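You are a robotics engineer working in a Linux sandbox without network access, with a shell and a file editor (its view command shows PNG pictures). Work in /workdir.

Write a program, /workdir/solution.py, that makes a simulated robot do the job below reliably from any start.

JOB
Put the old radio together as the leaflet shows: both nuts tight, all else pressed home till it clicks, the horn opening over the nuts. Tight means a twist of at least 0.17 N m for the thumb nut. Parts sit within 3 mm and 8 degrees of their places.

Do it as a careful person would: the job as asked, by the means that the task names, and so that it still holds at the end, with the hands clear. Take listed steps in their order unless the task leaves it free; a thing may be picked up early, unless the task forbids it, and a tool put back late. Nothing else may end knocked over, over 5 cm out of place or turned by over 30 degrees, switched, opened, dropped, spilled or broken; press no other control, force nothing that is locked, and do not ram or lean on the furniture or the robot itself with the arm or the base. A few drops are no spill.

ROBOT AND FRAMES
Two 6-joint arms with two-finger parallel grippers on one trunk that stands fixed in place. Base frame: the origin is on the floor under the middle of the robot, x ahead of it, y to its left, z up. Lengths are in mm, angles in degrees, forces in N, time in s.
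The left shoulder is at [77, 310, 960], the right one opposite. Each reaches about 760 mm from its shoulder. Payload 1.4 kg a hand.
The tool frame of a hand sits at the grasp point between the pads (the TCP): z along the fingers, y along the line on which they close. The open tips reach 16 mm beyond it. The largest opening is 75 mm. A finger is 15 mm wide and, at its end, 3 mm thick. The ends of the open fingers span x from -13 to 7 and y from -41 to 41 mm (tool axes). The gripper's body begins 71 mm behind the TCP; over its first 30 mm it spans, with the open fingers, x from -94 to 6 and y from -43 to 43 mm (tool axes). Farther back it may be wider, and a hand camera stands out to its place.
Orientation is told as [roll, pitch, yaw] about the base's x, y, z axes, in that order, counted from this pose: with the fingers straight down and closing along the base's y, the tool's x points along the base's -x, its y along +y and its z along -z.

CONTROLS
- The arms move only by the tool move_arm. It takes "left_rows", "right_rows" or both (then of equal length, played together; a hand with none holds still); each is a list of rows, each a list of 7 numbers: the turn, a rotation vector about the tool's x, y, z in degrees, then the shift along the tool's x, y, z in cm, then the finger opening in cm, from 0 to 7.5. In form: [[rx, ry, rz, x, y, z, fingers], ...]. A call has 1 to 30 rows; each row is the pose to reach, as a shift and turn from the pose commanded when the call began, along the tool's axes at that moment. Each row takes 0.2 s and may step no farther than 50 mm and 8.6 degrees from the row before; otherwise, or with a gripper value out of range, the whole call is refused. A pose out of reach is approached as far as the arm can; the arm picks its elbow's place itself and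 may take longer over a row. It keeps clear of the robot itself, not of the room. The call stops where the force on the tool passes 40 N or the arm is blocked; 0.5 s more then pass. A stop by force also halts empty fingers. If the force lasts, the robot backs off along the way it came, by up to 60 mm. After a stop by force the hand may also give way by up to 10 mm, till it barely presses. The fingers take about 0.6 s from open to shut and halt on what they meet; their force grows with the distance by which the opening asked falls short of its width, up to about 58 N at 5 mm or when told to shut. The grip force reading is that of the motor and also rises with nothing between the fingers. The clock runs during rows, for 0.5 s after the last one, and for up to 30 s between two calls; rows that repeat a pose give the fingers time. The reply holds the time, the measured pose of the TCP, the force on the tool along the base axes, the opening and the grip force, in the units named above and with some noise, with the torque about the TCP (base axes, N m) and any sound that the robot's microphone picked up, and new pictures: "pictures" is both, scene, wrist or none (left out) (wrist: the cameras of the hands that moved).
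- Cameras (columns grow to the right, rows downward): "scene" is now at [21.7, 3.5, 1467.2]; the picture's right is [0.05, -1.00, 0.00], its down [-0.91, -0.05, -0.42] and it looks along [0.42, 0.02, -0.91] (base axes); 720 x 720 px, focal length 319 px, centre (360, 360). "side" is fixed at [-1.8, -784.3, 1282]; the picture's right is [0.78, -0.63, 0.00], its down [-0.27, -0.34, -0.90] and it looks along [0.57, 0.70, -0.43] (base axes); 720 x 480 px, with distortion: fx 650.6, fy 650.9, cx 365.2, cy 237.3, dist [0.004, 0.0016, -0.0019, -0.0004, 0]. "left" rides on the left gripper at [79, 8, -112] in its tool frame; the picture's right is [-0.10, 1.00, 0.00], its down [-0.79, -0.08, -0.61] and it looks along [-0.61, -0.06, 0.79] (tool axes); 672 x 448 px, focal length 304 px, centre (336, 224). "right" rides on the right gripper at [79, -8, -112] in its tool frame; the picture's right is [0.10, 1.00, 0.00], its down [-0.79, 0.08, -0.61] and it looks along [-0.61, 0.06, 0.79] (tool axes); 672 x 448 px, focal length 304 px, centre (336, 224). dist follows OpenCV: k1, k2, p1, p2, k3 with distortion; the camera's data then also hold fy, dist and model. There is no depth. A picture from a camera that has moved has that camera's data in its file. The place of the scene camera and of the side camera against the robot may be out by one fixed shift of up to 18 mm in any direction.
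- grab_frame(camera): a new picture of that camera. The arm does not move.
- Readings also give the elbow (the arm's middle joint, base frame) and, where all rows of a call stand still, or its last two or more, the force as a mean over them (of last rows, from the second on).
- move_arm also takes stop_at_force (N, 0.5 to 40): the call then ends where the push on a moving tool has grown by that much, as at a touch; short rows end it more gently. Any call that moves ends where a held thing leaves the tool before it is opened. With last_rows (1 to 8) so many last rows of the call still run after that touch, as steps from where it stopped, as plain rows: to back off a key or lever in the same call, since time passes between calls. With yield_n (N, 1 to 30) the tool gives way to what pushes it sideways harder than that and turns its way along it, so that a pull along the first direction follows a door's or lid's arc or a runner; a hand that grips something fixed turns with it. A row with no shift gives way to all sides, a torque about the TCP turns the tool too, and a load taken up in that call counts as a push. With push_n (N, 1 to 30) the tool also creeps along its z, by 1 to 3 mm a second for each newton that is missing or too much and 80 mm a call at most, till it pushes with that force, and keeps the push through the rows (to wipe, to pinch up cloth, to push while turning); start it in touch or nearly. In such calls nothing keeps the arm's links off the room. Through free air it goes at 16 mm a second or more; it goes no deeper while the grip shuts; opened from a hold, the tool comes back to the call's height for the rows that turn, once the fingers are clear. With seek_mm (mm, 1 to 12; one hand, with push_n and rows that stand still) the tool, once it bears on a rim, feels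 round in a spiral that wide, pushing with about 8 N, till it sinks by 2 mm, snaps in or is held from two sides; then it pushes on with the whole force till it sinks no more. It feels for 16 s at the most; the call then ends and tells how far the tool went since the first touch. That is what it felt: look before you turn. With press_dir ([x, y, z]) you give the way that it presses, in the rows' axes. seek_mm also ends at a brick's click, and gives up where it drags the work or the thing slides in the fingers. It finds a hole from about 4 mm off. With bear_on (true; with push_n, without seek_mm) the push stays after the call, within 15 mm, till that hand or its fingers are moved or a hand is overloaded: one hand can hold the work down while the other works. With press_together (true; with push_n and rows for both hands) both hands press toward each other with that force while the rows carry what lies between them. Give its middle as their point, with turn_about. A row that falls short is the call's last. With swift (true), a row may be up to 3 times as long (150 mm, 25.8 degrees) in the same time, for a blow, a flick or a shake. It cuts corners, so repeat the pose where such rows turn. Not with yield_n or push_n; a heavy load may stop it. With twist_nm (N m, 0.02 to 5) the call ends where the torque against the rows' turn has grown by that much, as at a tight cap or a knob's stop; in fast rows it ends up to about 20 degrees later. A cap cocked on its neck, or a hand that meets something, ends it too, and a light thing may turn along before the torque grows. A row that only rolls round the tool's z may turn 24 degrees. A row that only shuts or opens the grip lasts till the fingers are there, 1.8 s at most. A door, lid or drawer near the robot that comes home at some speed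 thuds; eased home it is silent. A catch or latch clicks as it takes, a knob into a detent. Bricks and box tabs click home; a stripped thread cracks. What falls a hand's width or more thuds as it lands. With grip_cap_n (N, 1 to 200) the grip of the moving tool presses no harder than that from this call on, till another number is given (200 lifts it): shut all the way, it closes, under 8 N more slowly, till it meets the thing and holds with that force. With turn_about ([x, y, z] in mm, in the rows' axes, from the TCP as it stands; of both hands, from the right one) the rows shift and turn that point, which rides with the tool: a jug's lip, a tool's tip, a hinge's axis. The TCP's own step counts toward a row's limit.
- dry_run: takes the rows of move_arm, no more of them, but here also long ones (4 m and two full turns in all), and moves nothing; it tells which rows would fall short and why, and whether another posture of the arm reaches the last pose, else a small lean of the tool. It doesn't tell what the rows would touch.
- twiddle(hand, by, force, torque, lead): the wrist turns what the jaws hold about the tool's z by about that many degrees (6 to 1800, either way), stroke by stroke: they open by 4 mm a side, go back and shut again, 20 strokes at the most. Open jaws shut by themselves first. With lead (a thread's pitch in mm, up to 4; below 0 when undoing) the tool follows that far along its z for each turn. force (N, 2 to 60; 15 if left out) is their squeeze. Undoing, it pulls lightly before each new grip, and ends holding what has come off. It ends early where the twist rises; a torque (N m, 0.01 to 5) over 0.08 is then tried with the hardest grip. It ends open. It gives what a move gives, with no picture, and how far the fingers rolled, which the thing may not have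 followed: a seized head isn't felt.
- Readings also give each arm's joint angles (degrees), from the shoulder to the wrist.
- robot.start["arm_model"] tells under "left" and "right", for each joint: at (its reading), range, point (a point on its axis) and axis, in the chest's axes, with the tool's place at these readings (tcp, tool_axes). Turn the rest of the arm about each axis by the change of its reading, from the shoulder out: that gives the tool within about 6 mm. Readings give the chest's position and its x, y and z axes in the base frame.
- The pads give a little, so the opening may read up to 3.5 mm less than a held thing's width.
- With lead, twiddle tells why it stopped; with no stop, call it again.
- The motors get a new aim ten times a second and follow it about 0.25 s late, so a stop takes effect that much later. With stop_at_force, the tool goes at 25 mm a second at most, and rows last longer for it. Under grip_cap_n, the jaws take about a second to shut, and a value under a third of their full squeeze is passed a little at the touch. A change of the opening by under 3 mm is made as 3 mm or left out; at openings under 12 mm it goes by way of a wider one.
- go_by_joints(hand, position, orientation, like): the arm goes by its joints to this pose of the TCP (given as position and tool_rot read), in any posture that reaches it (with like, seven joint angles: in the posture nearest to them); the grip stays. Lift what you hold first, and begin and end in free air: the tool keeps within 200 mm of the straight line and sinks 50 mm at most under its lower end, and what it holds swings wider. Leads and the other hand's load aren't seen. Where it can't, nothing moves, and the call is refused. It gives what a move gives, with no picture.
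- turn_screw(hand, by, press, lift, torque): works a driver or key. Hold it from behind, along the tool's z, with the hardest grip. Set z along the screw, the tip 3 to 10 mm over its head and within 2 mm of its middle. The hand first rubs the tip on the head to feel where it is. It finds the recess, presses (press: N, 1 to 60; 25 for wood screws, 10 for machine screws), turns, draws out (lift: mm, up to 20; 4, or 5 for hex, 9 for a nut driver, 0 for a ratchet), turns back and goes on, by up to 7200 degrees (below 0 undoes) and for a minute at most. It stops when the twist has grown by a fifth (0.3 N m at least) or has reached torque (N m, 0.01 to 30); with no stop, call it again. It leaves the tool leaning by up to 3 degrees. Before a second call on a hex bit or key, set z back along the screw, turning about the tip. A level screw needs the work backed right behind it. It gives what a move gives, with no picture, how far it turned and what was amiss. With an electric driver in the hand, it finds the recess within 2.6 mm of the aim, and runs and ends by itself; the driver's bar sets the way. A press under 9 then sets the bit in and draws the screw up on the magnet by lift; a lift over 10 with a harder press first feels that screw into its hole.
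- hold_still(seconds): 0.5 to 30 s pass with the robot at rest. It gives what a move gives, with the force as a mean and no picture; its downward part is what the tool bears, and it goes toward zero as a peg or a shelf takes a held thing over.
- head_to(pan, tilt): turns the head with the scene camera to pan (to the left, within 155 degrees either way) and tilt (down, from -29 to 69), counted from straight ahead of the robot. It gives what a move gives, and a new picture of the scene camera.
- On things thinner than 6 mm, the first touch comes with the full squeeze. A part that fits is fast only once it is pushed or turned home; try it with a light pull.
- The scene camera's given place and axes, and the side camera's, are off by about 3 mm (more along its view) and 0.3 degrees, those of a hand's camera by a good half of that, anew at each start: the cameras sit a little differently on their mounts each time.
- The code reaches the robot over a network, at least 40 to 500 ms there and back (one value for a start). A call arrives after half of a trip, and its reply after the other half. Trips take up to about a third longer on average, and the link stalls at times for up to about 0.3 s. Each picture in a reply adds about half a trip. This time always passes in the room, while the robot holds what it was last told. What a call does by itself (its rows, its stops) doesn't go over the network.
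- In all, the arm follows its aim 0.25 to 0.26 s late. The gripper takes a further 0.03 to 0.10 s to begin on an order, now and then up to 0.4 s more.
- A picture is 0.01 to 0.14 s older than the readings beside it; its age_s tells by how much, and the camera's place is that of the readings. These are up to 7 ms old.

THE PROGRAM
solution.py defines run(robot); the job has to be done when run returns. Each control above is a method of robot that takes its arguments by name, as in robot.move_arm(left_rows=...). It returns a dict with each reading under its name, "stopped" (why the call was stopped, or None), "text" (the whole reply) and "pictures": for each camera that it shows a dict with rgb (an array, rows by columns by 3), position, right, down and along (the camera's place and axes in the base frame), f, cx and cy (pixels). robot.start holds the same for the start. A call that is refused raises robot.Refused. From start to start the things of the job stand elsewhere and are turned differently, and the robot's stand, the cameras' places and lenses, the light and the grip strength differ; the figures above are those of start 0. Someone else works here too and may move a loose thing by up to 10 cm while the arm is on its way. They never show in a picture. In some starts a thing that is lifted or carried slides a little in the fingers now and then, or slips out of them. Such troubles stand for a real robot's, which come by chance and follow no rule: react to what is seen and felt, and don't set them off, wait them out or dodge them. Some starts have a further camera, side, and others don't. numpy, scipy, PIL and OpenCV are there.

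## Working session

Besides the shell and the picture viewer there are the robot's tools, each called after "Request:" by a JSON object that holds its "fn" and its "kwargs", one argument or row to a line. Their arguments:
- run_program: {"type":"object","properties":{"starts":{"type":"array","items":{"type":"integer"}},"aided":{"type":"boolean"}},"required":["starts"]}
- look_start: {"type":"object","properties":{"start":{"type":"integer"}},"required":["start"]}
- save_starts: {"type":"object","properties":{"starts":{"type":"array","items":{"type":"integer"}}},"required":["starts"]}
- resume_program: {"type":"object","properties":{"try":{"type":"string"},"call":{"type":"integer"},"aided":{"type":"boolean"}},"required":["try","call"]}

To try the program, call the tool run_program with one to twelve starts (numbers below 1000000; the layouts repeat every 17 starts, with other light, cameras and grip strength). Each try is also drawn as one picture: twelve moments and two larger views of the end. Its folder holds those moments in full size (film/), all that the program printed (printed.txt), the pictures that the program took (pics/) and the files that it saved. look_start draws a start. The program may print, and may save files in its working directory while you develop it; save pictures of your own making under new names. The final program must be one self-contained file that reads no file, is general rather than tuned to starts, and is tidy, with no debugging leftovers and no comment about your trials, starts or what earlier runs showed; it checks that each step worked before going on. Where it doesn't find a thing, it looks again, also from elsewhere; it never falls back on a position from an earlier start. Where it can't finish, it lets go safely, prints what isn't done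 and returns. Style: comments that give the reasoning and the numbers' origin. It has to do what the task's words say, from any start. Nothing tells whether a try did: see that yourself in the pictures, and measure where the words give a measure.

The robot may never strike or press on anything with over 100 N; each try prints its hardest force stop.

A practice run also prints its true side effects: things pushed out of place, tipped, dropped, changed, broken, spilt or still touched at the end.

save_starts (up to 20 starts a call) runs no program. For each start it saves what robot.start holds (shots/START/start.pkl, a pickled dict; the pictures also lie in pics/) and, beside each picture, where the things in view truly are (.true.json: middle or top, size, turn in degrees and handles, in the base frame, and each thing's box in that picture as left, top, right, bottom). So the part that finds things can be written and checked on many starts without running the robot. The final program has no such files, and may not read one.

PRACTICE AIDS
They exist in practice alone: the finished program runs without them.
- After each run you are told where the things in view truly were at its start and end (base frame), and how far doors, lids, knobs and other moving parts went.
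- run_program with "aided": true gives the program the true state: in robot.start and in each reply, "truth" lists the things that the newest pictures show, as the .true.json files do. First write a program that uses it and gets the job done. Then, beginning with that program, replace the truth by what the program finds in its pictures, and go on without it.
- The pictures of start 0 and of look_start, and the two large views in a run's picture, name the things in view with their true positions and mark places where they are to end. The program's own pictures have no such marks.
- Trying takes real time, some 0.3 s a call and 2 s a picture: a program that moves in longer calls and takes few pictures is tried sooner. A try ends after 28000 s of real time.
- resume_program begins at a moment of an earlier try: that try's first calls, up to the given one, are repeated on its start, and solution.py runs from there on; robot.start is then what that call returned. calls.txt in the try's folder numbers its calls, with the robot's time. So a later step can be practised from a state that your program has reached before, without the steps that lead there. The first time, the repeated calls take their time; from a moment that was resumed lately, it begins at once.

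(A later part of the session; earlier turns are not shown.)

```bash
cd /workdir && cat src/e_bench.py src/f_plan.py
```

```text
# ---------------------------------------------------------------------------------------------
# What is known of the table and all on it, and how the cameras keep that up to date.
# ---------------------------------------------------------------------------------------------

class Thing:
    """T: its pose while it lies loose and is not lost. place: its pose in the cabinet."""

    def __init__(self, kind):
        self.kind, self.T, self.place = kind, None, None


def levelled(T):
    return swing(T[:3, 2], Z, T[:3, 3]) @ T


class Bench:
    def __init__(self):
        self.things = [Thing(kind) for kind in PARTS + [HOLDER]]
        self.cabinet = self.table = self.wall = self.rim = None
        self.head_error = pose()

    def standing(self, skip=None):
        """The shape and pose of all that stands or lies about."""
        found = [(CABINET, self.cabinet)]
        for thing in self.things:
            T = thing.T if thing.place is None else self.cabinet @ thing.place
            if thing is not skip and T is not None:
                found.append((thing.kind.shape, T))
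        return found

    def clearance(self, centres, radii, skip=None, table_grace=0):
        """The least room, up to 30 mm, that each set of balls has."""
        points = centres.reshape(-1, 3)
        radii = np.broadcast_to(radii, centres.shape[:-1]).ravel()
        x, z = points[:, 0], points[:, 2] - self.table
        # The leaflet leans back by 16 degrees; the robot's own stand ends at about x = 130.
        near = np.minimum.reduce([z + table_grace, 0.96 * (self.wall + 0.28 * z - x),
                                  np.maximum(x - 140, points[:, 2] - 1050)]) - radii
        low = np.flatnonzero(z - radii < 280)
        points, radii = points[low], radii[low]
        for shape, T in self.standing(skip):
            ends = carry(T, grid(*zip(shape.low, shape.high)))
            close = np.arange(len(low))
            for k in (1, 0, 2):
                off = np.abs(points[close, k] - ends[:, k].mean()) - np.ptp(ends[:, k]) / 2
                close = close[off < radii[close] + 30]
            if len(close):
                room = shape.quick_distance(carry(inv(T), points[close])) - radii[close]
                near[low[close]] = np.minimum(near[low[close]], room)
        return np.minimum(near.reshape(centres.shape[:-1]).min(-1), 30)

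    def inland(self, points):
        """How far the points lie inside the table's rim."""
        return -(points[..., :2] @ self.rim[:, :2].T + self.rim[:, 2]).max(-1)

    def bare_table(self, eye):
        """Points of the table that nothing should hide from `eye`."""
        points = grid(range(200, int(self.wall), 12), range(-700, 700, 12), [self.table])
        points = points[self.inland(points) > 15]
        rising = (eye - points) / np.maximum(eye[2] - points[:, 2:], 1)
        rays = points[:, None] + np.array([5, 30, 60])[:, None] * rising[:, None]
        return points[self.clearance(rays, 0, table_grace=99) > 10]

    # ----- The head camera sees the whole table, to some 3 mm.

    def first_sight(self, picture):
        """Finds the cabinet, and from it the table. Tells whether that worked."""
        view = View(picture)
        ahead = np.array([520, 0, 800])
        view.read_colours(grid(range(330, 650, 15), range(-450, 450, 15), [740]))
        T, slide = view.match(CABINET, shift(ahead) @ turn(Z, np.arange(0, 360, 6)), 260, 8)[:2]
        T = view.slid(CABINET, T, slide, "level")
        T, slide = view.match(CABINET, T @ turn(Z, grid((0, 180), range(-4, 5, 2)).sum(1)), 15, 2.5)[:2]
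        T = view.slid(CABINET, T, slide, "level")
        T, found, _ = view.fit(CABINET, T, T, (0.3, 0.3, 2, 10, 10, 20), [2] * 4 + [1] * 5)
        if found < 0.6:
            return False
        # The cabinet stands level, which takes the tilt out of the camera's given pose.
        self.cabinet, self.head_error = levelled(T), levelled(T) @ inv(T)
        self.table = self.cabinet[2, 3] - PANEL_HEIGHT
        # The leaflets stand behind the cabinet, so 40 mm behind it all is out of bounds.
        self.wall = self.cabinet[0, 3] + CABINET.high[0] + 40
        view.T = self.head_error @ view.T
        points = grid(range(100, 1000, 5), range(-1000, 1000, 5), [self.table])
        wood = view.at(view.evidence[WOOD], view.project(points)[0]).reshape(180, -1) > -0.5
        patches = ndimage.label(ndimage.binary_opening(wood, iterations=2))[0].ravel()
        # A row of parts may cut the wood in two, so all patches near the cabinet belong to it.
        near = patches[CABINET.distance(carry(inv(self.cabinet), points)) < 120]
        self.rim = ConvexHull(points[np.isin(patches, near[near > 0]), :2]).equations
        return True

    def survey(self, picture):
        """Finds the cabinet and all loose things anew."""
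        view = View(picture)
        view.T = self.head_error @ view.T
        view.read_colours(self.bare_table(view.eye))
        T, slide = view.match(CABINET, self.cabinet @ turn(Z, np.arange(-24, 25, 3)), 130, 4)[:2]
        T = view.slid(CABINET, T, slide, "level")
        T, found, _ = view.fit(CABINET, T, T, (0.01, 0.01, 2, 5, 5, 0.01), [2, 2, 1.5, 1, 1])
        if found > 0.45:
            self.cabinet = T
        # A dropped part may lie on the panel, so only what is not plain panel is left out.
        view.hide(CABINET, carry(self.cabinet, CABINET.points[CABINET.colours != PANEL]), 2)
        for thing in self.things:
            if thing.place is not None:
                view.hide(thing.kind.shape, carry(self.cabinet @ thing.place, thing.kind.shape.points), 3)
        pixels = np.stack(np.meshgrid(*map(np.arange, view.free.shape[::-1])), -1)
        below = view.on_level(pixels, self.table)
        on_table = (self.inland(below) > 0) & (below[..., 0] < self.wall - 5)
        on_panel = carry(inv(self.cabinet), view.on_level(pixels, self.cabinet[2, 3]))
        on_panel = (np.abs(on_panel[..., :2]) < (84, 174)).all(-1)
        free, view.free = view.free, view.free * (on_table & ~on_panel)
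        view.read_colours(self.bare_table(view.eye))
        view.free = free
        # Floor, leaflet and panel are grey like some of the parts: there only hues count.
        for colour in (BLACK, CHROME, CREAM, BROWN, PINE):
            grey = on_panel & (view.tone[..., 2] < -0.3) | ~on_table & ~on_panel
            view.evidence[colour][grey] = np.minimum(view.evidence[colour][grey], 0)
        levels = np.where(on_panel, self.cabinet[2, 3], np.where(on_table, self.table, np.nan))
        # Large things of a plain colour first: a nut would fit into the brass of any of them.
        order = [HORN, GREEN_COIL, BLUE_COIL, RED_VALVE, GOLD_VALVE, LINK, SILVER_VALVE, BROWN_KNOB,
                 CREAM_KNOB, NUT, HOLDER]
        for thing in sorted(self.things, key=lambda thing: order.index(thing.kind)):
            if thing.place is None:
                thing.T = self.search(view, thing.kind, levels, thing.T)
                if thing.T is not None:
                    view.hide(thing.kind.shape, carry(thing.T, thing.kind.shape.points), 0)

    def search(self, view, kind, levels, last):
        """The pose of the best match for a kind of thing in the head camera's view, or None."""
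        shape = kind.shape
        if last is not None:
            _, slide, _, share = view.match(shape, [last], 6)
            if share > 0.62:
                return last if np.abs(slide).max() < 2 else view.slid(shape, last, slide, "level")
        signs = np.maximum(view.evidence[kind.colour], 0) * view.free * np.isfinite(levels)
        signs = cv2.GaussianBlur(signs, (0, 0), 3)
        peaks = np.argwhere((signs == ndimage.maximum_filter(signs, 17)) & (signs > 0.1))
        peaks = peaks[np.argsort(-signs[tuple(peaks.T)])]
        mark = shape.points[shape.colours == kind.colour].mean(0)
        matches = []
        peaks = [peak for peak in peaks if np.isfinite(levels[tuple(peak)])]
        for v, u in peaks[:16 // len(kind.rests)]:
            for k, rest in enumerate(kind.rests):
                poses = kind.lying(levels[v, u] * Z, 15, [rest])
                poses = shift([view.on_level((u, v), p[2]) - p for p in carry(poses, mark)]) @ poses
                for some in np.array_split(poses, len(poses) // 7 + 1):
                    T, slide, score, _ = view.match(shape, some, 25 + shape.radius / 4)
                    odds = 1 if k < kind.usual else 0.6
                    matches.append((score * odds, view.slid(shape, T, slide, "level"), odds))
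        best, tried = (0, None), []
        for _, T, odds in sorted(matches, key=lambda match: -match[0]):
            ends = carry(T, [shape.middle, shape.middle + 20 * Z])
            if len(tried) == 7 or any(np.abs(ends - other).max() < 6 for other in tried):
                continue
            tried.append(ends)
            T, slide, score, share = view.match(shape, self.turned(kind, T, range(-9, 10, 3)), 5)
            T = view.slid(shape, T, slide, "level")
            T, found, _ = view.fit(shape, T, shift(carry(T, shape.middle)), (0.01, 0.01, 2, 2, 2, 0.01),
                                   (1, 1, 0.8))
            score *= (0.2 + found) * odds
            if share > 0.4 and score > best[0]:
                best = (score, T)
        return best[1]

    @staticmethod
    def turned(kind, T, degrees):
        if kind.round and abs(T[2, 2]) > 0.99:
            return T[None]
        return turn(Z, np.array(degrees), carry(T, kind.shape.middle)) @ T

    # ----- The hand cameras see to some tenths of a mm.

    def look(self, arm):
        """A view of the hand's camera, without the fingers."""
        view = View(arm.picture(), arm.camera(arm.q))
        for hull in hand_hulls(arm.opening):
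            view.hide_hull(carry(arm.tool(), hull), 2)
        arm.wood = self.without(view, arm).read_colours(self.bare_table(view.eye), arm.wood)
        return view

    def without(self, view, arm, shape=None, T=None):
        """The view less the held part, and less all that may hide some of `shape` at T."""
        view = copy.copy(view)
        view.free = view.free.copy()
        if arm.held:
            held = arm.held.kind.shape
            view.hide(held, carry(arm.tool() @ arm.grip, held.points), 2)
        if shape:
            depth = view.project(carry(T, shape.middle))[1]
            for other, at in self.standing():
                if other is not shape or np.linalg.norm(at[:3, 3] - T[:3, 3]) > 1:
                    points = carry(at, other.points)
                    # Nothing below the panel hides it.
                    lowest = carry(T, shape.middle)[2] - 4 if shape is not CABINET else T[2, 3] + 1
                    view.hide(other, points[points[:, 2] > lowest], 1.5,
                              np.inf if shape is CABINET else depth)
        return view

    def find_cabinet(self, view, arm, degrees):
        """The cabinet's pose as a hand sees it whose camera may point so many degrees wrong.

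        Gives also the share of its edges found and the fit's weight, in the camera's axes.
        """
        view, T = self.without(view, arm, CABINET, self.cabinet), self.cabinet
        for spread, reach, grain in [(degrees, 20, 5), (degrees / 4, 8, 2.5)][int(degrees < 1):]:
            turns = turn(grid(*[(-spread, 0, spread)] * 3) @ view.T[:3, :3].T, 1, view.eye)
            T = view.slid(CABINET, *view.match(CABINET, turns @ T, reach + 3 * spread, grain)[:2], "swung")
        return view.fit(CABINET, T, view.T, [degrees] * 3 + [4 * degrees] * 3,
                        (4, 4, 3, 3, 2, 2, 1.5, 1.5, 1, 1, 0.8, 0.8))

    def find_socket(self, view, arm, at):
        """The cabinet's pose as seen close by, true above all at its point `at`; or None."""
        clear = self.without(view, arm, CABINET, self.cabinet)
        best = (None, 0.4)
        for reach in (0, 8, 25):
            T = self.cabinet
            if reach:
                turns = turn(Z, np.linspace(-reach, reach, 9) / 4, carry(T, at))
                T = clear.slid(CABINET, *clear.match(CABINET, turns @ T, reach, 2)[:2], "level")
            T, found, _ = clear.fit(CABINET, T, T @ shift(at), (0.4, 0.4, 1, 3, 3, 2),
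                                    (3, 3, 2, 2, 1.5, 1, 1, 0.8))
            TRACE("socket", clear, CABINET, T, found)
            best = max(best, (T, found), key=lambda fit: fit[1])
            if found > 0.65:
                break
        return best[0]

    def find_loose(self, view, arm, thing, reach):
        """Corrects a loose thing's pose from a hand's view. Tells whether it was found."""
        kind, shape = thing.kind, thing.kind.shape
        view = self.without(view, arm, shape, thing.T)

        def settled(poses, lean, odds=1.0):
            T = view.slid(shape, *view.match(shape, poses, reach)[:2], "level")
            T, found, _ = view.fit(shape, T, shift(carry(T, shape.middle)),
                                   (lean, lean, 4, 3, 3, 1 + lean / 2), (3, 2, 2, 1.5, 1, 1, 0.8))
            _, _, score, share = view.match(shape, [T], 0)
            TRACE("loose", view, shape, T, found, share)
            return odds * score * (0.2 + found), found, share, T

        fits = [settled(self.turned(kind, thing.T, range(-12, 13, 3)), 0.5)]
        if reach > 10 and (fits[0][1] < 0.6 or fits[0][2] < 0.7):
            # It may lie another way than the head camera thought, or lean on a neighbour.
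            middle = carry(fits[0][3], shape.middle)
            for k, rest in enumerate(kind.rests):
                poses = kind.lying([*middle[:2], self.level(middle)], 10, [rest])
                fits += [settled(some, 0.5, 0.9 if k < kind.usual else 0.7)
                         for some in np.array_split(poses, len(poses) // 12 + 1)]
            T = max(fits, key=lambda fit: fit[0])[3]
            if max(fits, key=lambda fit: fit[0])[1] < 0.6:
                leans = turn(grid(range(-24, 25, 12), range(-24, 25, 12), (-12, 0, 12)), 1,
                             carry(T, shape.middle)) @ T
                sunk = carry(leans, shape.sparse)[..., 2].min(1) - self.level(middle)
                fits.append(settled(shift(-sunk[:, None] * Z) @ leans, 6, 0.8))
        _, found, share, T = max(fits, key=lambda fit: fit[0])
        if found < 0.35 or share < 0.5:
            return False
        thing.T = T
        return True

    def level(self, point):
        """The height of what lies under a point: the panel or the table."""
        over = (np.abs(carry(inv(self.cabinet), point)[:2]) < (80, 170)).all()
        return self.table + PANEL_HEIGHT * over

    def find_held(self, view, arm):
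        """Corrects the held part's pose in the hand. Gives the share of its edges found."""
        shape, tool = arm.held.kind.shape, arm.tool()
        pinch = tool @ shift(5 * Z)
        # Between flat pads it can only slide along them or swivel about the closing line.
        fits = [view.fit(shape, tool @ arm.grip, pinch, (1.5, 3, 2, 1, 2, 1), (3, 2, 2, 1.5, 1, 1, 0.8))]
        if fits[0][1] < 0.6:
            swivels = pinch @ turn(Y, np.arange(-30, 31, 5)) @ inv(pinch) @ tool @ arm.grip
            T = view.slid(shape, *view.match(shape, swivels, 14)[:2], "across")
            fits.append(view.fit(shape, T, pinch, (2, 5, 3, 4, 2, 4), (3, 2, 2, 1.5, 1, 1, 0.8)))
        T, found, _ = max(fits, key=lambda fit: fit[1])
        TRACE("held", view, shape, T, found)
        if found > 0.3:
            arm.grip = inv(tool) @ T
        return found


# ---------------------------------------------------------------------------------------------
# Planning: which hand takes a part how, whether it has to be laid down on the way, and by which
# route the arm goes. Costs are in no unit; laying a part down and taking it again counts 5.
# ---------------------------------------------------------------------------------------------

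# The fingers open this much wider than the part, come from this far back along their own line,
# and a part is lifted or lowered straight by this much.
ROOM, STAND_OFF, LIFT = 14, 55, 35
# To let go of a part that sits in its place, less will do.
RELEASE = 6


def keep_sound_grips(kind):
    """Drops the grips in which, or on the way to which, the hand meets the part elsewhere."""
    def room(gaps, back):
        centres = carry(kind.grips @ shift(-back * Z), hand_at(gaps))
        near = kind.shape.quick_distance(centres.reshape(-1, 3)).reshape(centres.shape[:2])
        return (near - HAND_BALLS[:, 3]).min(1)

    sound = room(kind.widths + 1, 0) > -0.6
    for back in range(0, STAND_OFF, 9):
        sound &= room(kind.widths + ROOM, back) > 2.5
    kind.grips, kind.widths, kind.costs = kind.grips[sound], kind.widths[sound], kind.costs[sound]


for _kind in set(PARTS):
    keep_sound_grips(_kind)


def squared(kind, T):
    """The same pose of a round part, spun so that its y axis is level if it lies."""
    if not kind.round or abs(T[2, 2]) > 0.9:
        return T
    return T @ turn(Z, np.degrees(np.arctan2(T[2, 1], T[2, 0])))


def reach_cost(arm, tools, back=STAND_OFF):
    """How hard it is for the arm to be at these poses, above them and back from them."""
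    slack = np.min([arm.slack(arm.joints(T))
                    for T in (tools, shift(LIFT * Z) @ tools, tools @ shift(-back * Z))], 0)
    return np.where(slack > 0, 2.5 * np.exp(-np.maximum(slack, 0) / 6), np.inf)


def room_cost(bench, arm, thing, tools, widths, room, back, table_grace):
    """How near the hand comes to other things at these poses and on its way there and back."""
    stages = [(tools @ shift(-way * Z), widths + room, way / 8) for way in back * np.r_[0, 0.2, 0.5, 1]]
    stages += [(shift(way * Z) @ tools, widths, way / 8) for way in (0, LIFT / 2, LIFT)]
    near = np.min([bench.clearance(*arm.balls(arm.joints(T), gap), thing, table_grace) - spare
                   for T, gap, spare in stages], 0)
    return np.where(near > 1, 8 / np.maximum(near, 1), np.inf)


def table_grips(kind, T, level):
    """The spins and grips by which a part that lies like T can be taken, with their costs."""
    spins, grips = grid(range(len(kind.spins)), range(len(kind.grips))).astype(int).T
    tools = T @ kind.spins[spins] @ kind.grips[grips]
    some = tools[:, 2, 2] < 0.2
    spins, grips, tools = spins[some], grips[some], tools[some]
    heights = carry(tools, hand_at(kind.widths[grips] + ROOM))[..., 2] - HAND_BALLS[:, 3] - level
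    height, camera = heights.min(1), carry(tools, (79, 0, -112))[:, 2] - level
    # Pads that close aslant shove the part, and a camera near the table sees depths badly.
    costs = (np.minimum((tools[:, 2, 1] / 0.2) ** 2, 2.5) + np.maximum(90 - camera, 0) / 40
             + 4 / np.maximum(height, 1))
    return spins[height > 1], grips[height > 1], costs[height > 1]


class Stop:
    """A pose at which a part is taken or left, and for each hand and grip the best way to."""

    def __init__(self, T, grip_count):
        self.T, self.checked = T, False
        self.costs, self.spins = np.full((2, grip_count), np.inf), np.zeros((2, grip_count), int)

    def note(self, hand, spins, grips, costs):
        self.costs[hand] = np.inf
        order = np.argsort(-costs)
        self.costs[hand, grips[order]], self.spins[hand, grips[order]] = costs[order], spins[order]


class Planner:
    def __init__(self, bench, arms):
        self.bench, self.arms, self.random = bench, arms, np.random.default_rng(0)

    def weigh(self, arm, thing, T, spins, grips, costs, room=ROOM, back=STAND_OFF):
        tools = T @ thing.kind.spins[spins] @ thing.kind.grips[grips]
        costs = costs + reach_cost(arm, tools, back)
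        some = np.isfinite(costs)
        if some.any():
            costs[some] += room_cost(self.bench, arm, thing, tools[some],
                                     thing.kind.widths[grips[some]], room, back, 30 * (room == ROOM))
        return costs

    def on_table(self, thing, T):
        kind = thing.kind
        stop = Stop(squared(kind, T), len(kind.grips))
        spins, grips, costs = table_grips(kind, stop.T, self.bench.level(carry(T, kind.shape.middle)))
        for hand, arm in enumerate(self.arms):
            stop.note(hand, spins, grips, self.weigh(arm, thing, stop.T, spins, grips, costs))
        stop.checked = True
        return stop

    def at_seat(self, thing, T):
        kind = thing.kind
        stop = Stop(T, len(kind.grips))
        spins, grips = grid(range(len(kind.spins)), range(len(kind.grips))).astype(int).T
        # The camera has to see the panel from above.
        camera = carry(T @ kind.spins[spins] @ kind.grips[grips], (79, 0, -112))[:, 2]
        camera = camera - self.bench.cabinet[2, 3]
        base = kind.costs[grips] + np.where(camera > 15, np.maximum(70 - camera, 0) / 30, np.inf)
        for hand, arm in enumerate(self.arms):
            if kind is NUT:
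                costs = self.weigh(arm, thing, T, spins, grips, base, RELEASE, 0)
                costs = stroke_costs(costs.reshape(len(kind.spins), -1)).ravel()
            else:
                costs = self.weigh(arm, thing, T, spins, grips, base, RELEASE, 30)
            stop.note(hand, spins, grips, costs)
        return stop

    def spare_places(self, thing):
        """Stops on the free table, weighed by reach alone as yet."""
        bench, kind, stops = self.bench, thing.kind, []
        spots = grid(range(250, int(bench.wall), 40), range(-560, 561, 40), [bench.table])
        spots = spots[bench.inland(spots) > 45]
        for rest in kind.rests[:kind.usual]:
            poses = (shift(spots)[:, None] @ kind.lying((0, 0, 0), 20, [rest])).reshape(-1, 4, 4)
            poses = poses @ inv(rest) @ squared(kind, rest)
            outline = kind.shape.sparse[::len(kind.shape.sparse) // 40 + 1]
            room = bench.clearance(carry(poses, outline), 0, thing, table_grace=99)
            poses, room = poses[room > 16], room[room > 16]
            spins, grips, base = table_grips(kind, squared(kind, rest), 0)
            least = np.full(len(kind.grips), np.inf)
            np.minimum.at(least, grips, base)
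            spins, grips, base = [a[base < least[grips] + 0.3] for a in (spins, grips, base)]
            tools = poses[:, None] @ (kind.spins[spins] @ kind.grips[grips])
            new = [Stop(T, len(kind.grips)) for T in poses]
            for hand, arm in enumerate(self.arms):
                costs = base + reach_cost(arm, tools) + 30 / room[:, None]
                for stop, row in zip(new, costs):
                    stop.note(hand, spins, grips, row)
            stops += new
        return stops

    def next_move(self, thing, seat, shunned):
        """The first move of the cheapest way to the seat: hand, grip, from, to, whether final.

        shunned: an extra cost for each hand and grip, for those that went wrong before.
        """
        first, last = self.on_table(thing, thing.T), self.at_seat(thing, seat)
        take, fit = first.costs + shunned, last.costs + shunned
        best, target = take + fit, last
        if best.min() > 9:
            stops = self.spare_places(thing)
            costs = np.array([stop.costs for stop in stops])
            for _ in range(200):
                # What it costs from each spare place on, directly or by way of one more.
                direct = (costs + fit).min((1, 2))
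                onward = 5 + (costs + direct[:, None, None]).min(0)
                rest = np.minimum(direct, (costs + onward).min((1, 2)))
                total = take + 5 + costs + rest[:, None, None]
                k = total.min((1, 2)).argmin()
                if total[k].min() >= best.min():
                    break
                used = [k]
                if rest[k] < direct[k]:
                    hand, grip = np.unravel_index((costs[k] + onward).argmin(), onward.shape)
                    used.append((costs[:, hand, grip] + direct).argmin())
                if all(stops[i].checked for i in used):
                    best, target = total[k], stops[k]
                    break
                for i in used:
                    if not stops[i].checked:
                        stops[i] = self.on_table(thing, stops[i].T)
                        costs[i] = np.maximum(costs[i], stops[i].costs)
        if not np.isfinite(best.min()):
            return None
        hand, grip = np.unravel_index(best.argmin(), best.shape)
        spins = thing.kind.spins
        TRACE("plan", thing, hand, grip, best.min(), take[hand, grip], target.costs[hand, grip], target is last)
        return (hand, grip, first.T @ spins[first.spins[hand, grip]],
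                target.T @ spins[target.spins[hand, grip]], target is last)

    def route(self, arm, goal, spare=0):
        """Joint angles on a clear way to `goal`: the straight one, bent as little as needs be."""
        start = arm.q
        share = (1 - np.cos(np.linspace(0, np.pi, 36))) / 2
        straight = start + share[:, None] * (goal - start)
        waves = np.sin(np.pi * np.outer(share, (1, 2, 3))) / (1, 2, 4)

        def shortfall(paths):
            centres, radii = arm.balls(paths, arm.gap, arm.held is not None)
            room = self.bench.clearance(centres, radii + spare, arm.held)
            gone = np.linalg.norm(centres - centres[:, :1], axis=-1).max(-1)
            left = np.linalg.norm(centres - centres[:, -1:], axis=-1).max(-1)
            # Near its ends the way need not be freer than they are.
            wanted = np.minimum(np.minimum(room[:, :1] + 0.12 * gone, room[:, -1:] + 0.12 * left), 24)
            slack = arm.slack(paths)
            tight = np.minimum(np.minimum(slack[:, :1], slack[:, -1:]), 2) - slack
            return np.maximum(wanted - 2 - room, 0).max(1) + np.maximum(tight, 0).max(1)

        bend, worst = np.zeros((3, 6)), shortfall(straight[None])[0]
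        for attempt in range(25):
            if worst == 0:
                break
            bends = bend + self.random.normal(0, 1, (16, 3, 6)) * (4, 5, 5, 6, 6, 8)
            if attempt == 0:
                # Drawing back the shoulder and raising the forearm lifts the hand.
                bends[:] = 0
                bends[:, 0, 1:4] = grid((0, -6, -14, -26), (0, -6, -14, -26)) @ [[1, 0, 0.5], [0, 1, -0.5]]
            short = shortfall(straight + waves @ bends)
            k = np.argmin(short + 0.01 * np.abs(bends).sum((1, 2)))
            if short[k] < worst:
                bend, worst = bends[k], short[k]
        if worst > 6:
            raise Setback("no clear way for the arm")
        return straight + waves @ bend


def stroke_costs(costs):
    """For a nut the costs by spin and grip go by how far the hand can then turn it clockwise."""
    free, run = np.isfinite(costs), np.zeros(costs.shape)
    worst, going = np.where(free, costs, 0), free
    for steps in range(1, 10):
        going = going & np.roll(free, steps, 0)
        run, worst = run + going, np.where(going, np.maximum(worst, np.roll(costs, steps, 0)), worst)
    return np.where(run >= 3, 0.3 * worst + 16 / np.maximum(run, 1), np.inf)
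```

```bash
cd /workdir && cat src/g_work.py src/z_debug.py dev/x1.py dev/build.sh
```

```text
# ---------------------------------------------------------------------------------------------
# The work.
# ---------------------------------------------------------------------------------------------

class Worker:
    def __init__(self, robot):
        self.robot, self.bench = robot, Bench()
        self.arms = [Arm(robot, "left"), Arm(robot, "right")]
        self.planner = Planner(self.bench, self.arms)

    # ----- Getting ready

    def get_ready(self):
        for arm in self.arms:
            # The hands start high above the table and only draw farther off.
            arm.travel(np.linspace(arm.q, arm.parked, 30))
        for pan, tilt in [(0, 56), (0, 45), (15, 62), (-15, 62)]:
            picture = self.robot.head_to(pan=pan, tilt=tilt)["pictures"]["scene"]
            if self.bench.first_sight(picture):
                break
        else:
            raise Setback("the cabinet is not to be seen")
        self.bench.survey(picture)
        TRACE("survey", self.bench, picture)
        for arm in self.arms:
            self.calibrate(arm)

    def calibration_views(self, arm):
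        """Joint angles, well clear of everything, at which the hand's camera sees the cabinet."""
        yaw, tilt, lean, aside, far = self.planner.random.uniform(
            (-110, -50, -30, -80, 210), (110, 30, 30, 80, 340), (2500, 5)).T
        tools = turn(Z, yaw) @ turn(Y, tilt) @ turn(X, lean) @ FINGERS_DOWN
        # The cabinet is to show below the picture's middle, where the fingers do not hide it.
        sight = carry(tools, carry(turn(Y, -20), Z))
        tools[:, :3, 3] = (self.bench.cabinet[:3, 3] + np.outer(aside, Y) - sight * far[:, None]
                           - carry(tools, arm.mount[:3, 3]))
        q = arm.joints(tools[sight[:, 2] < -0.5])
        q = q[arm.slack(q) > 10]
        centres, radii = arm.balls(q, 75)
        return q[self.bench.clearance(centres, radii + 25) > 25]

    def calibrate(self, arm):
        """Finds the joints' offsets and the camera's seat from views of the cabinet."""
        bench, views, sightings = self.bench, self.calibration_views(arm), []
        # The task's figures: joints up to 6 degrees off, the head camera up to 18 mm, a hand's
        # camera about 2 mm and 0.2 degrees. Play and sag blur each view by 0.15 degrees, 0.7 mm.
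        spread, start = np.repeat([3.0, 12, 2, 0.2], (6, 3, 3, 3)), arm.errors.copy()
        blur = np.diag(np.repeat([0.15, 0.7], 3) ** 2)

        def miss(errors, q, camera):
            off = inv(arm.camera(q, errors)) @ camera
            return np.concatenate([turn_of(off), off[..., :3, 3]], -1)

        def misses(errors):
            return np.concatenate([(errors - start) / spread] + [
                root @ miss(errors, q, camera) for q, camera, root in sightings])

        unsure = np.diag(spread ** 2)
        for _ in range(16):
            slopes = np.stack([miss(arm.errors + 0.1 * step, views, arm.camera(views)) / 0.1
                               for step in np.eye(15)], -1)
            doubts = slopes @ unsure @ np.swapaxes(slopes, 1, 2)
            # The view that tells the most is next, if it is not far to go.
            k = np.argmax(np.linalg.slogdet(doubts + blur)[1] - np.abs(views - arm.q).max(1) / 60)
            goal, views = views[k], views[np.abs(views - views[k]).max(1) > 12]
            degrees = np.clip(2 * np.sqrt(np.diag(doubts[k])[:3].max()), 0.6, 4.5)
            self.go(arm, goal, spare=5 * degrees)
            view = bench.look(arm)
            T, found, weight = bench.find_cabinet(view, arm, degrees)
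            TRACE("calibration", view, CABINET, T, found, degrees)
            if found > 0.7:
                root = np.linalg.inv(np.linalg.cholesky(np.linalg.inv(weight) + blur))
                sightings.append((arm.q, bench.cabinet @ inv(T) @ view.T, root))
                solution = least_squares(misses, arm.errors, loss="soft_l1", f_scale=2)
                arm.errors, unsure = solution.x, np.linalg.inv(solution.jac.T @ solution.jac)
                TRACE("errors", arm, solution.fun[15:])
            if len(sightings) == 7:
                return
        if len(sightings) < 4:
            raise Setback(f"the {arm.name} hand's camera does not find the cabinet")

    # ----- Moving

    def go(self, arm, goal, spare=0):
        """Takes the arm through free air to these joint angles, with the other out of the way."""
        for other in self.arms:
            if other is not arm:
                self.park(other)
        if not arm.travel(self.planner.route(arm, goal, spare)):
            raise Setback("the arm met something on its way")

    def park(self, arm):
        if np.abs(arm.q - arm.parked).max() > 3:
            arm.travel(self.planner.route(arm, arm.parked))

    def survey(self):
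        for arm in self.arms:
            self.park(arm)
        picture = self.robot.grab_frame(camera="scene")["pictures"]["scene"]
        self.bench.survey(picture)
        TRACE("survey", self.bench, picture)

    # ----- Taking and laying down

    def take(self, arm, thing, grip, start):
        """Picks a thing up. Tells False if it lies otherwise than planned, so as to plan anew."""
        bench, kind = self.bench, thing.kind
        width, planned = kind.widths[grip], start @ kind.grips[grip]
        thing.T, arm.gap = start, width + ROOM
        self.go(arm, arm.joints(planned @ shift(-STAND_OFF * Z)))
        if not bench.find_loose(bench.look(arm), arm, thing, 20):
            thing.T = None
            raise Setback("it is not where it was")
        aim = thing.T @ kind.grips[grip]
        off = inv(planned) @ aim
        TRACE("take", thing, off)
        if np.linalg.norm(off[:3, 3]) > 10 or np.linalg.norm(turn_of(off)) > 12:
            return False
        arm.straight(aim @ shift(-0.6 * STAND_OFF * Z), 0.4)
        if not arm.straight(aim):
            raise Setback("the fingers met something")
        if bench.find_loose(bench.look(arm), arm, thing, 4):
            arm.settle(thing.T @ kind.grips[grip], 1.0)
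        arm.fingers(0)
        TRACE("gripped", arm, thing, width, inv(arm.tool()) @ thing.T @ kind.grips[grip])
        if not -5 < arm.opening - width < 3:
            raise Setback("the fingers did not close on it as they should")
        # The pads bring it to their middle and square to them; the rest of the miss remains.
        off = inv(arm.tool()) @ thing.T @ kind.grips[grip]
        arm.grip = shift(off[:3, 3] * (1, 0, 1)) @ turn(Y, turn_of(off)[1]) @ inv(kind.grips[grip])
        arm.held, thing.T = thing, None
        arm.straight(shift(LIFT * Z) @ arm.tool(), 0.4)
        return True

    def check_hold(self, arm, view):
        if self.bench.find_held(view, arm) < 0.3 and arm.opening < 8:
            arm.held = None
            raise Setback("it slipped out of the fingers")

    def lay_down(self, arm, end):
        thing = arm.held
        self.go(arm, arm.joints(shift(LIFT * Z) @ end @ inv(arm.grip)))
        self.check_hold(arm, self.bench.look(arm))
        arm.straight(end @ inv(arm.grip), 0.25)
        self.let_go(arm, ROOM)
        thing.T = end
        arm.straight(arm.tool() @ shift(-STAND_OFF * Z), 0.4)

    def let_go(self, arm, room):
        arm.fingers(arm.opening + 2 + room)
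        arm.held = None

    # ----- Fitting

    def line_up(self, arm, seat, height):
        """Brings the held part to this height over its seat. Gives the seat as the hand saw it."""
        bench, spin = self.bench, inv(self.bench.cabinet) @ seat
        self.go(arm, arm.joints(shift((height + 10) * Z) @ seat @ inv(arm.grip)))
        for _ in range(3):
            view = bench.look(arm)
            self.check_hold(arm, view)
            cabinet = bench.find_socket(view, arm, spin[:3, 3])
            if cabinet is not None:
                seat = cabinet @ spin
            aim = shift(height * Z) @ seat @ inv(arm.grip)
            miss = carry(aim, arm.grip[:3, 3]) - carry(arm.tool(), arm.grip[:3, 3])
            TRACE("line up", arm, miss, inv(bench.cabinet @ spin) @ seat)
            arm.settle(aim, 0.3, arm.grip[:3, 3])
            if np.linalg.norm(miss) < 1.5:
                break
        return seat

    def press(self, arm, force, rows, **options):
        down = arm.tool()[:3, :3].T @ -Z
        arm.stay(rows, push_n=force, press_dir=down.tolist(), **options)
        arm.lead = np.zeros(6)

    def height(self, arm, seat):
        """How far the held part is from its seat, in the base's axes."""
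        return (arm.tool() @ arm.grip)[:3, 3] - seat[:3, 3]


import os, pickle, time
np.set_printoptions(precision=1, suppress=True, linewidth=200)
_LOG = open("log.txt", "a")
_N = [0]


def say(*a):
    print("%6.1f" % (time.time() - _T0[0]), *a, file=_LOG, flush=True)


_T0 = [time.time()]


def _six(T):
    return "%s %s" % (T[:3, 3], turn_of(T))


def _overlay(view, items, name, text="", pad=25, size=(420, 320), flip=True):
    im = np.clip(view.rgb, 0, 255).astype(np.uint8)
    im[view.free == 0] = im[view.free == 0] * .75 + (0, 0, 40)
    uv = np.vstack([view.project(carry(T, s.edges(carry(inv(T), view.eye))[0]))[0] for s, T in items] + [np.zeros((0, 2))])
    wh = np.array(im.shape[1::-1])
    uv = uv[((uv >= 0) & (uv < wh)).all(1)]
    lo, hi = (np.zeros(2, int), wh) if len(uv) == 0 else (np.clip(uv.min(0) - pad, 0, wh - 20).astype(int), (uv.max(0) + pad).astype(int))
    im = im[lo[1]:hi[1], lo[0]:hi[0]]
    k = min(size[0] / im.shape[1], size[1] / im.shape[0])
    im = cv2.resize(im, None, fx=k, fy=k, interpolation=cv2.INTER_CUBIC)
    for a in np.round((uv - lo + .5) * k - .5).astype(int):
        if 0 <= a[0] < im.shape[1] and 0 <= a[1] < im.shape[0]:
            im[a[1]:a[1] + 1 + (k > 2), a[0]:a[0] + 1 + (k > 2)] = (0, 255, 255)
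    im = np.ascontiguousarray(im[::-1, ::-1] if flip else im)
    _N[0] += 1
    cv2.putText(im, "%d %s %s" % (_N[0], name, text), (3, 13), 0, .45, (255, 255, 0), 1, cv2.LINE_AA)
    os.makedirs("o", exist_ok=True)
    cv2.imwrite("o/%04d_%s.jpg" % (_N[0], name), im[:, :, ::-1], [1, 92])
    return "#%d" % _N[0]


def TRACE(what, *a):
    if what in ("socket", "loose", "held", "calibration", "seated"):
        text = " ".join("%.2f" % x for x in a[3:])
        say("  ", what, _overlay(a[0], [a[1:3]], what, text), text, a[2][:3, 3], "z", np.round(a[2][:3, 2], 2).tolist())
    elif what == "survey":
        view = View(a[1])
        view.T = a[0].head_error @ view.T
        say(what, _overlay(view, a[0].standing(), what, size=(1100, 500), flip=False), "cabinet", _six(a[0].cabinet),
            [t.kind.name for t in a[0].things if t.T is None and t.place is None])
    elif what == "creep":
        D = inv(a[0].camera(a[0].q, np.zeros(15))) @ View(a[1]).T
        say("   creep", np.round(D[:3, 3], 2).tolist(), np.round(turn_of(D), 2).tolist(), "lead", np.round(a[0].lead, 2).tolist())
    elif what == "errors":
        say("  ", what, a[0].name, a[0].errors, "rms %.2f" % np.sqrt(np.mean(a[1] ** 2)))
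    elif what == "plan":
        G = a[0].kind.grips[a[2]]
        say("PLAN", a[0].kind.name, "LR"[a[1]], "grip", a[2], "at", G[:3, 3], "z", np.round(G[:3, 2], 2).tolist(), "cost %.1f take %.1f put %.1f" % a[3:6], "final" if a[6] else "spare")
    else:
        say(" ", what, *[_six(x) if isinstance(x, np.ndarray) and x.shape == (4, 4) else "%s gap %.1f" % (x.name, x.opening) if isinstance(x, Arm)
                         else x.kind.name if isinstance(x, Thing) else "%.2f" % x if isinstance(x, float) else x for x in a])


class Spy:
    """Logs every call and keeps the pictures' data."""

    def __init__(self, robot):
        self.robot, self.start, self.Refused, self.n, self.last = robot, robot.start, robot.Refused, 0, robot.start
        self.calls = open("replies.txt", "a")

    def __getattr__(self, name):
        def call(**kw):
            r = self.last = getattr(self.robot, name)(**kw)
            self.n += 1
            opts = {k: (len(v) if k.endswith("rows") and isinstance(v, list) else np.round(v, 2).tolist() if isinstance(v, list) else v) for k, v in kw.items()}
            print("=== %d %s %s\n%s" % (self.n, name, opts, r["text"]), file=self.calls, flush=True)
            if r.get("stopped"):
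                say("  call", self.n, "STOPPED", r["stopped"])
            return r
        return call


def keep_state(w, name):
    state = dict(bench={k: v for k, v in vars(w.bench).items() if k != "things"}, things=[(t.T, t.place) for t in w.bench.things],
                 arms=[dict(errors=a.errors, gap=a.gap, lead=a.lead, wood=a.wood, grip=a.grip, held=w.bench.things.index(a.held) if a.held else None) for a in w.arms])
    pickle.dump(state, open("state_%s.pkl" % name, "wb"))
    say("STATE", name, "call", w.robot.n)


def load_state(w, path):
    state = pickle.load(open(path, "rb"))
    vars(w.bench).update(state["bench"])
    for t, (T, place) in zip(w.bench.things, state["things"]):
        t.T, t.place = T, place
    for a, s in zip(w.arms, state["arms"]):
        vars(a).update(s, held=None if s["held"] is None else w.bench.things[s["held"]])


def readings(w, arm, seat, tag):
    r = arm.reply
    say("   ", tag, "h", w.height(arm, seat), "F", r[arm.name + "_ft_force"], "T", r[arm.name + "_wrist_torque"], "gap", arm.opening, "call", w.robot.n,
        {k: v for k, v in r.items() if v and not k.startswith(("left", "right", "chest", "head")) and k not in ("text", "pictures", "truth", "t")})


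def run(robot):
    w = Worker(Spy(robot))
    w.get_ready()
    keep_state(w, "ready")
    b = w.bench
    for n in (0, 3, 4, 5, 9):
        thing = b.things[n]
        try:
            for k in range(6):
                m = w.planner.next_move(thing, b.cabinet @ SEATS[n], 0)
                if m is None:
                    say("no plan")
                    break
                hand, grip, start, end, final = m
                arm = w.arms[hand]
                if not w.take(arm, thing, grip, start):
                    continue
                if not final:
                    w.lay_down(arm, end)
                    continue
                seat = w.line_up(arm, end, DEPTHS[n] + 3)
                keep_state(w, "lined%d" % n)
                readings(w, arm, seat, "lined")
                for force in (4, 10, 20, 30):
                    w.press(arm, force, 10)
                    readings(w, arm, seat, "pressed %d" % force)
                view = b.look(arm)
                b.find_held(view, arm)
                b.find_socket(view, arm, SEATS[n][:3, 3])
                readings(w, arm, seat, "looked")
                place = inv(b.cabinet) @ arm.tool() @ arm.grip
                w.let_go(arm, RELEASE)
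                arm.straight(arm.tool() @ shift(-30 * Z))
                view = b.look(arm)
                T, found, _ = view.fit(thing.kind.shape, b.cabinet @ place, seat, (2, 2, 2, 2, 2, 4), (3, 3, 2, 2, 1, 1, 1))
                TRACE("seated", view, thing.kind.shape, T, found)
                cab = b.find_socket(view, arm, SEATS[n][:3, 3])
                if cab is not None:
                    TRACE("rel", inv(cab @ SEATS[n]) @ T)
                thing.place = place
                break
        except Setback as e:
            say("SETBACK", e)
            break
    for arm in w.arms:
        w.park(arm)
#!/bin/bash
# build.sh [experiment file]  : debug build;   build.sh final : tidy build
cd /workdir
if [ "$1" = final ]; then cat src/[a-y]_*.py | grep -v '^ *TRACE(' > solution.py
else cat src/[a-y]_*.py src/z_debug.py $1 > solution.py; fi
python -m py_compile solution.py && rm -rf __pycache__ && wc -l solution.py
```

```bash
cd /workdir && ls runs | tail -8 && ls runs/010_start5 runs/010_start5/o | head -100 && grep -v creep runs/010_start5/log.txt | cut -c1-230 | sed -n 28,200p
```

```text
007_start31
007_start33
008_start5
008_start8
009_start5
009_start8
010_start5
010_start8
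runs/010_start5:
calls.txt
film
film.png
log.txt
o
pics
printed.txt
replies.txt
solution.py
state_lined0.pkl
state_ready.pkl

runs/010_start5/o:
0001_survey.jpg
0002_calibration.jpg
0003_calibration.jpg
0004_calibration.jpg
0005_calibration.jpg
0006_calibration.jpg
0007_calibration.jpg
0008_calibration.jpg
0009_calibration.jpg
0010_calibration.jpg
0011_calibration.jpg
0012_calibration.jpg
0013_calibration.jpg
0014_calibration.jpg
0015_calibration.jpg
0016_loose.jpg
0017_loose.jpg
0018_held.jpg
0019_socket.jpg
0020_held.jpg
0021_socket.jpg
0022_held.jpg
0023_socket.jpg
0024_held.jpg
0025_socket.jpg
0026_socket.jpg
0027_socket.jpg
0028_seated.jpg
0029_socket.jpg
0030_socket.jpg
0031_socket.jpg
0032_loose.jpg
0033_loose.jpg
0034_loose.jpg
0035_loose.jpg
0036_loose.jpg
0037_loose.jpg
0038_loose.jpg
 145.9    calibration #15 0.71 0.60 [533.1 -96.7 812. ] z [0.0, 0.01, 1.0]
 146.0    errors right [-0.2  0.1 -0.1  0.   0.2 -0.9 -2.  -2.6  4.5 -1.8  0.4  1.2 -0.2 -0.  -0. ] rms 1.28
 146.0 STATE ready call 32
 146.0 PLAN link R grip 22 at [-0.   4.3 20.7] z [0.0, -0.64, -0.77] cost 3.7 take 2.1 put 1.6 final
 153.5    loose #16 0.78 0.83 [ 436.5 -376.2  744.2] z [-0.01, -0.0, 1.0]
 153.5   take link [ 4.3  2.4 -1.3] [ 0.4 -0.4  0.2]
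 159.7    loose #17 0.75 0.57 [ 437.  -374.2  745.1] z [-0.0, 0.0, 1.0]
 169.2   gripped right gap 14.9 link 15.80 [ 0.7  0.4 -0.2] [-0.  -0.1  0.2]
 184.6    held #18 0.88 [ 492.7 -211.2  837.2] z [-0.0, -0.0, 1.0]
 184.6    socket #19 0.79 [533.5 -92.4 808.7] z [-0.0, 0.0, 1.0]
 184.6   line up right gap 14.9 [ -1.4   0.9 -12.1] [ 0.8  1.3 -0.8] [-0.1  0.3 -0.2]
 195.5    held #20 0.90 [ 491.1 -210.   825.1] z [0.0, 0.01, 1.0]
 195.6    socket #21 0.83 [533.7 -93.4 809.7] z [-0.0, 0.0, 1.0]
 195.6   line up right gap 14.9 [ 0.4 -1.3  0.8] [-0.2  1.1  0. ] [-0.2  0.2 -0.3]
 207.6    held #22 0.78 [ 490.1 -211.3  827.7] z [0.0, 0.02, 1.0]
 207.6    socket #23 0.80 [533.2 -92.8 808.9] z [0.0, 0.0, 1.0]
 207.6   line up right gap 14.9 [ 1.   0.6 -2.5] [ 0.4  1.5 -0.7] [ 0.   0.1 -0.2]
 216.4 STATE lined0 call 59
 216.4     lined h [-0.7 -0.4 13.9] F [-2.4, -0.4, 0.1] T [-0.04, 0.0, -0.01] gap 14.9 call 59 {}
 222.9     pressed 4 h [ 2.7 -0.1 12.5] F [-2.2, 0.4, 6.1] T [-0.09, 0.16, -0.06] gap 14.9 call 60 {}
 229.8     pressed 10 h [9.6 1.4 3.5] F [0.3, 0.0, 4.9] T [-0.08, 0.07, -0.02] gap 14.9 call 61 {}
 238.7     pressed 20 h [26.7  2.7 -3.3] F [-5.7, -0.1, 18.9] T [-0.27, 0.24, -0.07] gap 15.0 call 62 {}
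 248.9     pressed 30 h [ 49.1   5.4 -12. ] F [-7.1, -1.8, 26.4] T [-0.35, 0.12, -0.04] gap 15.0 call 63 {}
 251.3    held #24 0.81 [ 542.7 -204.8  798.8] z [-0.23, -0.0, 0.97]
 251.3    socket #25 0.20 [535.8 -93.3 808.2] z [0.03, 0.0, 1.0]
 251.4    socket #26 0.13 [ 511.  -119.9  809. ] z [0.02, 0.0, 1.0]
 251.5    socket #27 0.16 [ 479.2 -135.5  810.9] z [0.02, -0.02, 1.0]
 251.5     looked h [ 51.6   5.9 -12.4] F [-7.1, -1.8, 26.4] T [-0.35, 0.12, -0.04] gap 15.0 call 64 {}
 264.5    seated #28 0.37 [ 538.  -204.2  802.3] z [-0.25, 0.05, 0.97]
 264.5    socket #29 0.32 [535.9 -92.8 806.9] z [0.05, -0.01, 1.0]
 264.6    socket #30 0.45 [ 513.6 -102.1  808.2] z [0.03, 0.0, 1.0]
 264.8    socket #31 0.30 [ 485.8 -114.4  810.2] z [0.01, -0.0, 1.0]
 264.8   rel [ 15.3 -63.7  -7.4] [-16.1   2.2  -6.9]
 264.8 PLAN brown knob R grip 14 at [ 7.3 -0.  19.6] z [-0.64, 0.0, -0.77] cost 2.3 take 1.0 put 1.3 final
 277.1    loose #32 0.95 0.42 [ 356.4 -491.   746. ] z [0.01, -0.0, 1.0]
 277.1    loose #33 0.95 0.43 [ 356.4 -491.   746. ] z [0.01, -0.0, 1.0]
 277.2    loose #34 0.95 0.35 [ 356.2 -491.3  750.4] z [-0.02, -0.02, -1.0]
 277.2    loose #35 0.21 0.36 [ 350.1 -493.4  767.3] z [0.85, 0.06, -0.52]
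 277.2    loose #36 0.24 0.38 [ 357.6 -495.4  773.8] z [-0.8, 0.37, -0.48]
 277.3    loose #37 0.23 0.53 [ 361.9 -478.3  758.4] z [-0.32, -0.77, -0.56]
 277.3    loose #38 0.27 0.49 [ 357.6 -478.2  759.3] z [-0.05, -0.82, -0.57]
 277.3 SETBACK it is not where it was
```

View /workdir/runs/010_start5/film.png

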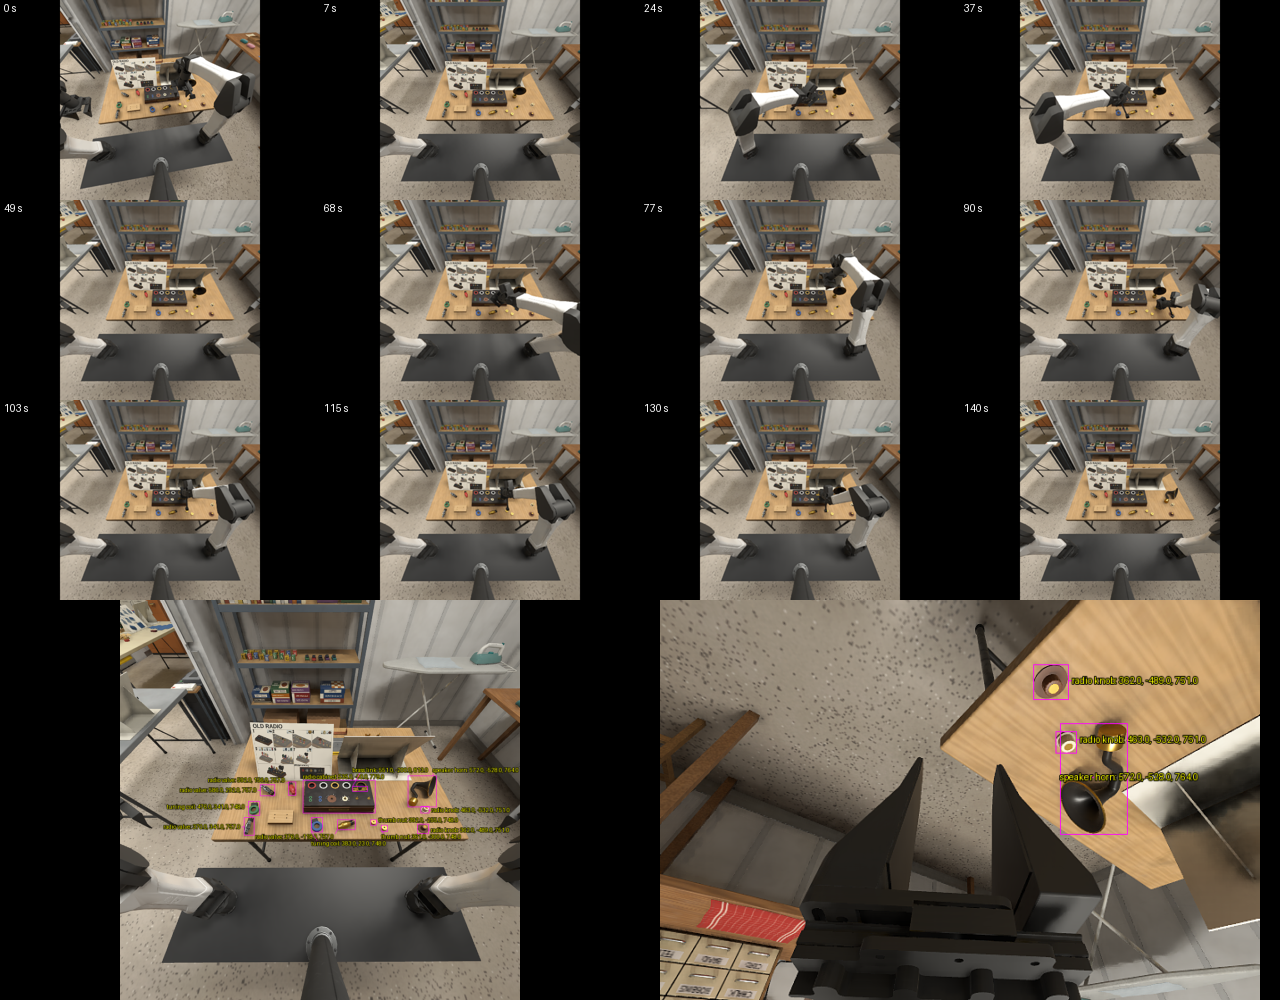

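```bash
cd /workdir && ls runs/010_start5/film; cat runs/010_start5/printed.txt | head -30; cat dev/mont.py; python - <<'E'
import cv2,glob,numpy as np
fs=sorted(glob.glob('runs/010_start5/film/*'))
ims=[cv2.imread(f) for f in fs]
print([i.shape for i in ims], fs)
sel=[i for i in ims if i.shape[0]==720][6:12]
out=np.vstack([np.hstack([cv2.resize(i[240:440,380:640],None,fx=1.6,fy=1.6) for i in sel[k:k+3]]) for k in (0,3)])
cv2.imwrite('v/a.png',out)
E
```

```text
00_0s.png
01_7s.png
02_24s.png
03_37s.png
04_49s.png
05_68s.png
06_77s.png
07_90s.png
08_103s.png
09_115s.png
10_130s.png
11_140s.png
import sys,cv2,numpy as np
# usage: mont.py out cols scale rot180 crop(x0,y0,x1,y1|-) files...
out,cols,sc,rot,crop=sys.argv[1],int(sys.argv[2]),float(sys.argv[3]),int(sys.argv[4]),sys.argv[5]
ims=[]
for f in sys.argv[6:]:
    im=cv2.imread(f)
    if crop!='-':
        x0,y0,x1,y1=map(int,crop.split(','));im=im[y0:y1,x0:x1]
    if rot: im=im[::-1,::-1]
    im=cv2.resize(im,None,fx=sc,fy=sc,interpolation=cv2.INTER_CUBIC if sc>1 else cv2.INTER_AREA)
    cv2.putText(im,f.split('/')[-1][:-4],(3,12),0,0.45,(0,255,255),1)
    ims.append(im)
H=max(i.shape[0] for i in ims);W=max(i.shape[1] for i in ims)
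ims=[cv2.copyMakeBorder(i,0,H-i.shape[0],0,W-i.shape[1],0) for i in ims]
while len(ims)%cols: ims.append(ims[0]*0)
cv2.imwrite(out,np.vstack([np.hstack(ims[i:i+cols]) for i in range(0,len(ims),cols)]))
[(400, 640, 3), (400, 640, 3), (400, 640, 3), (400, 640, 3), (400, 640, 3), (400, 640, 3), (400, 640, 3), (400, 640, 3), (400, 640, 3), (400, 640, 3), (400, 640, 3), (400, 640, 3)] ['runs/010_start5/film/00_0s.png', 'runs/010_start5/film/01_7s.png', 'runs/010_start5/film/02_24s.png', 'runs/010_start5/film/03_37s.png', 'runs/010_start5/film/04_49s.png', 'runs/010_start5/film/05_68s.png', 'runs/010_start5/film/06_77s.png', 'runs/010_start5/film/07_90s.png', 'runs/010_start5/film/08_103s.png', 'runs/010_start5/film/09_115s.png', 'runs/010_start5/film/10_130s.png', 'runs/010_start5/film/11_140s.png']Traceback (most recent call last):
  File "<stdin>", line 6, in <module>
    return _nx.concatenate(arrs, 1, dtype=dtype, casting=casting)
           ~~~~~~~~~~~~~~~^^^^^^^^^^^^^^^^^^^^^^^^^^^^^^^^^^^^^^^
ValueError: need at least one array to concatenate
```

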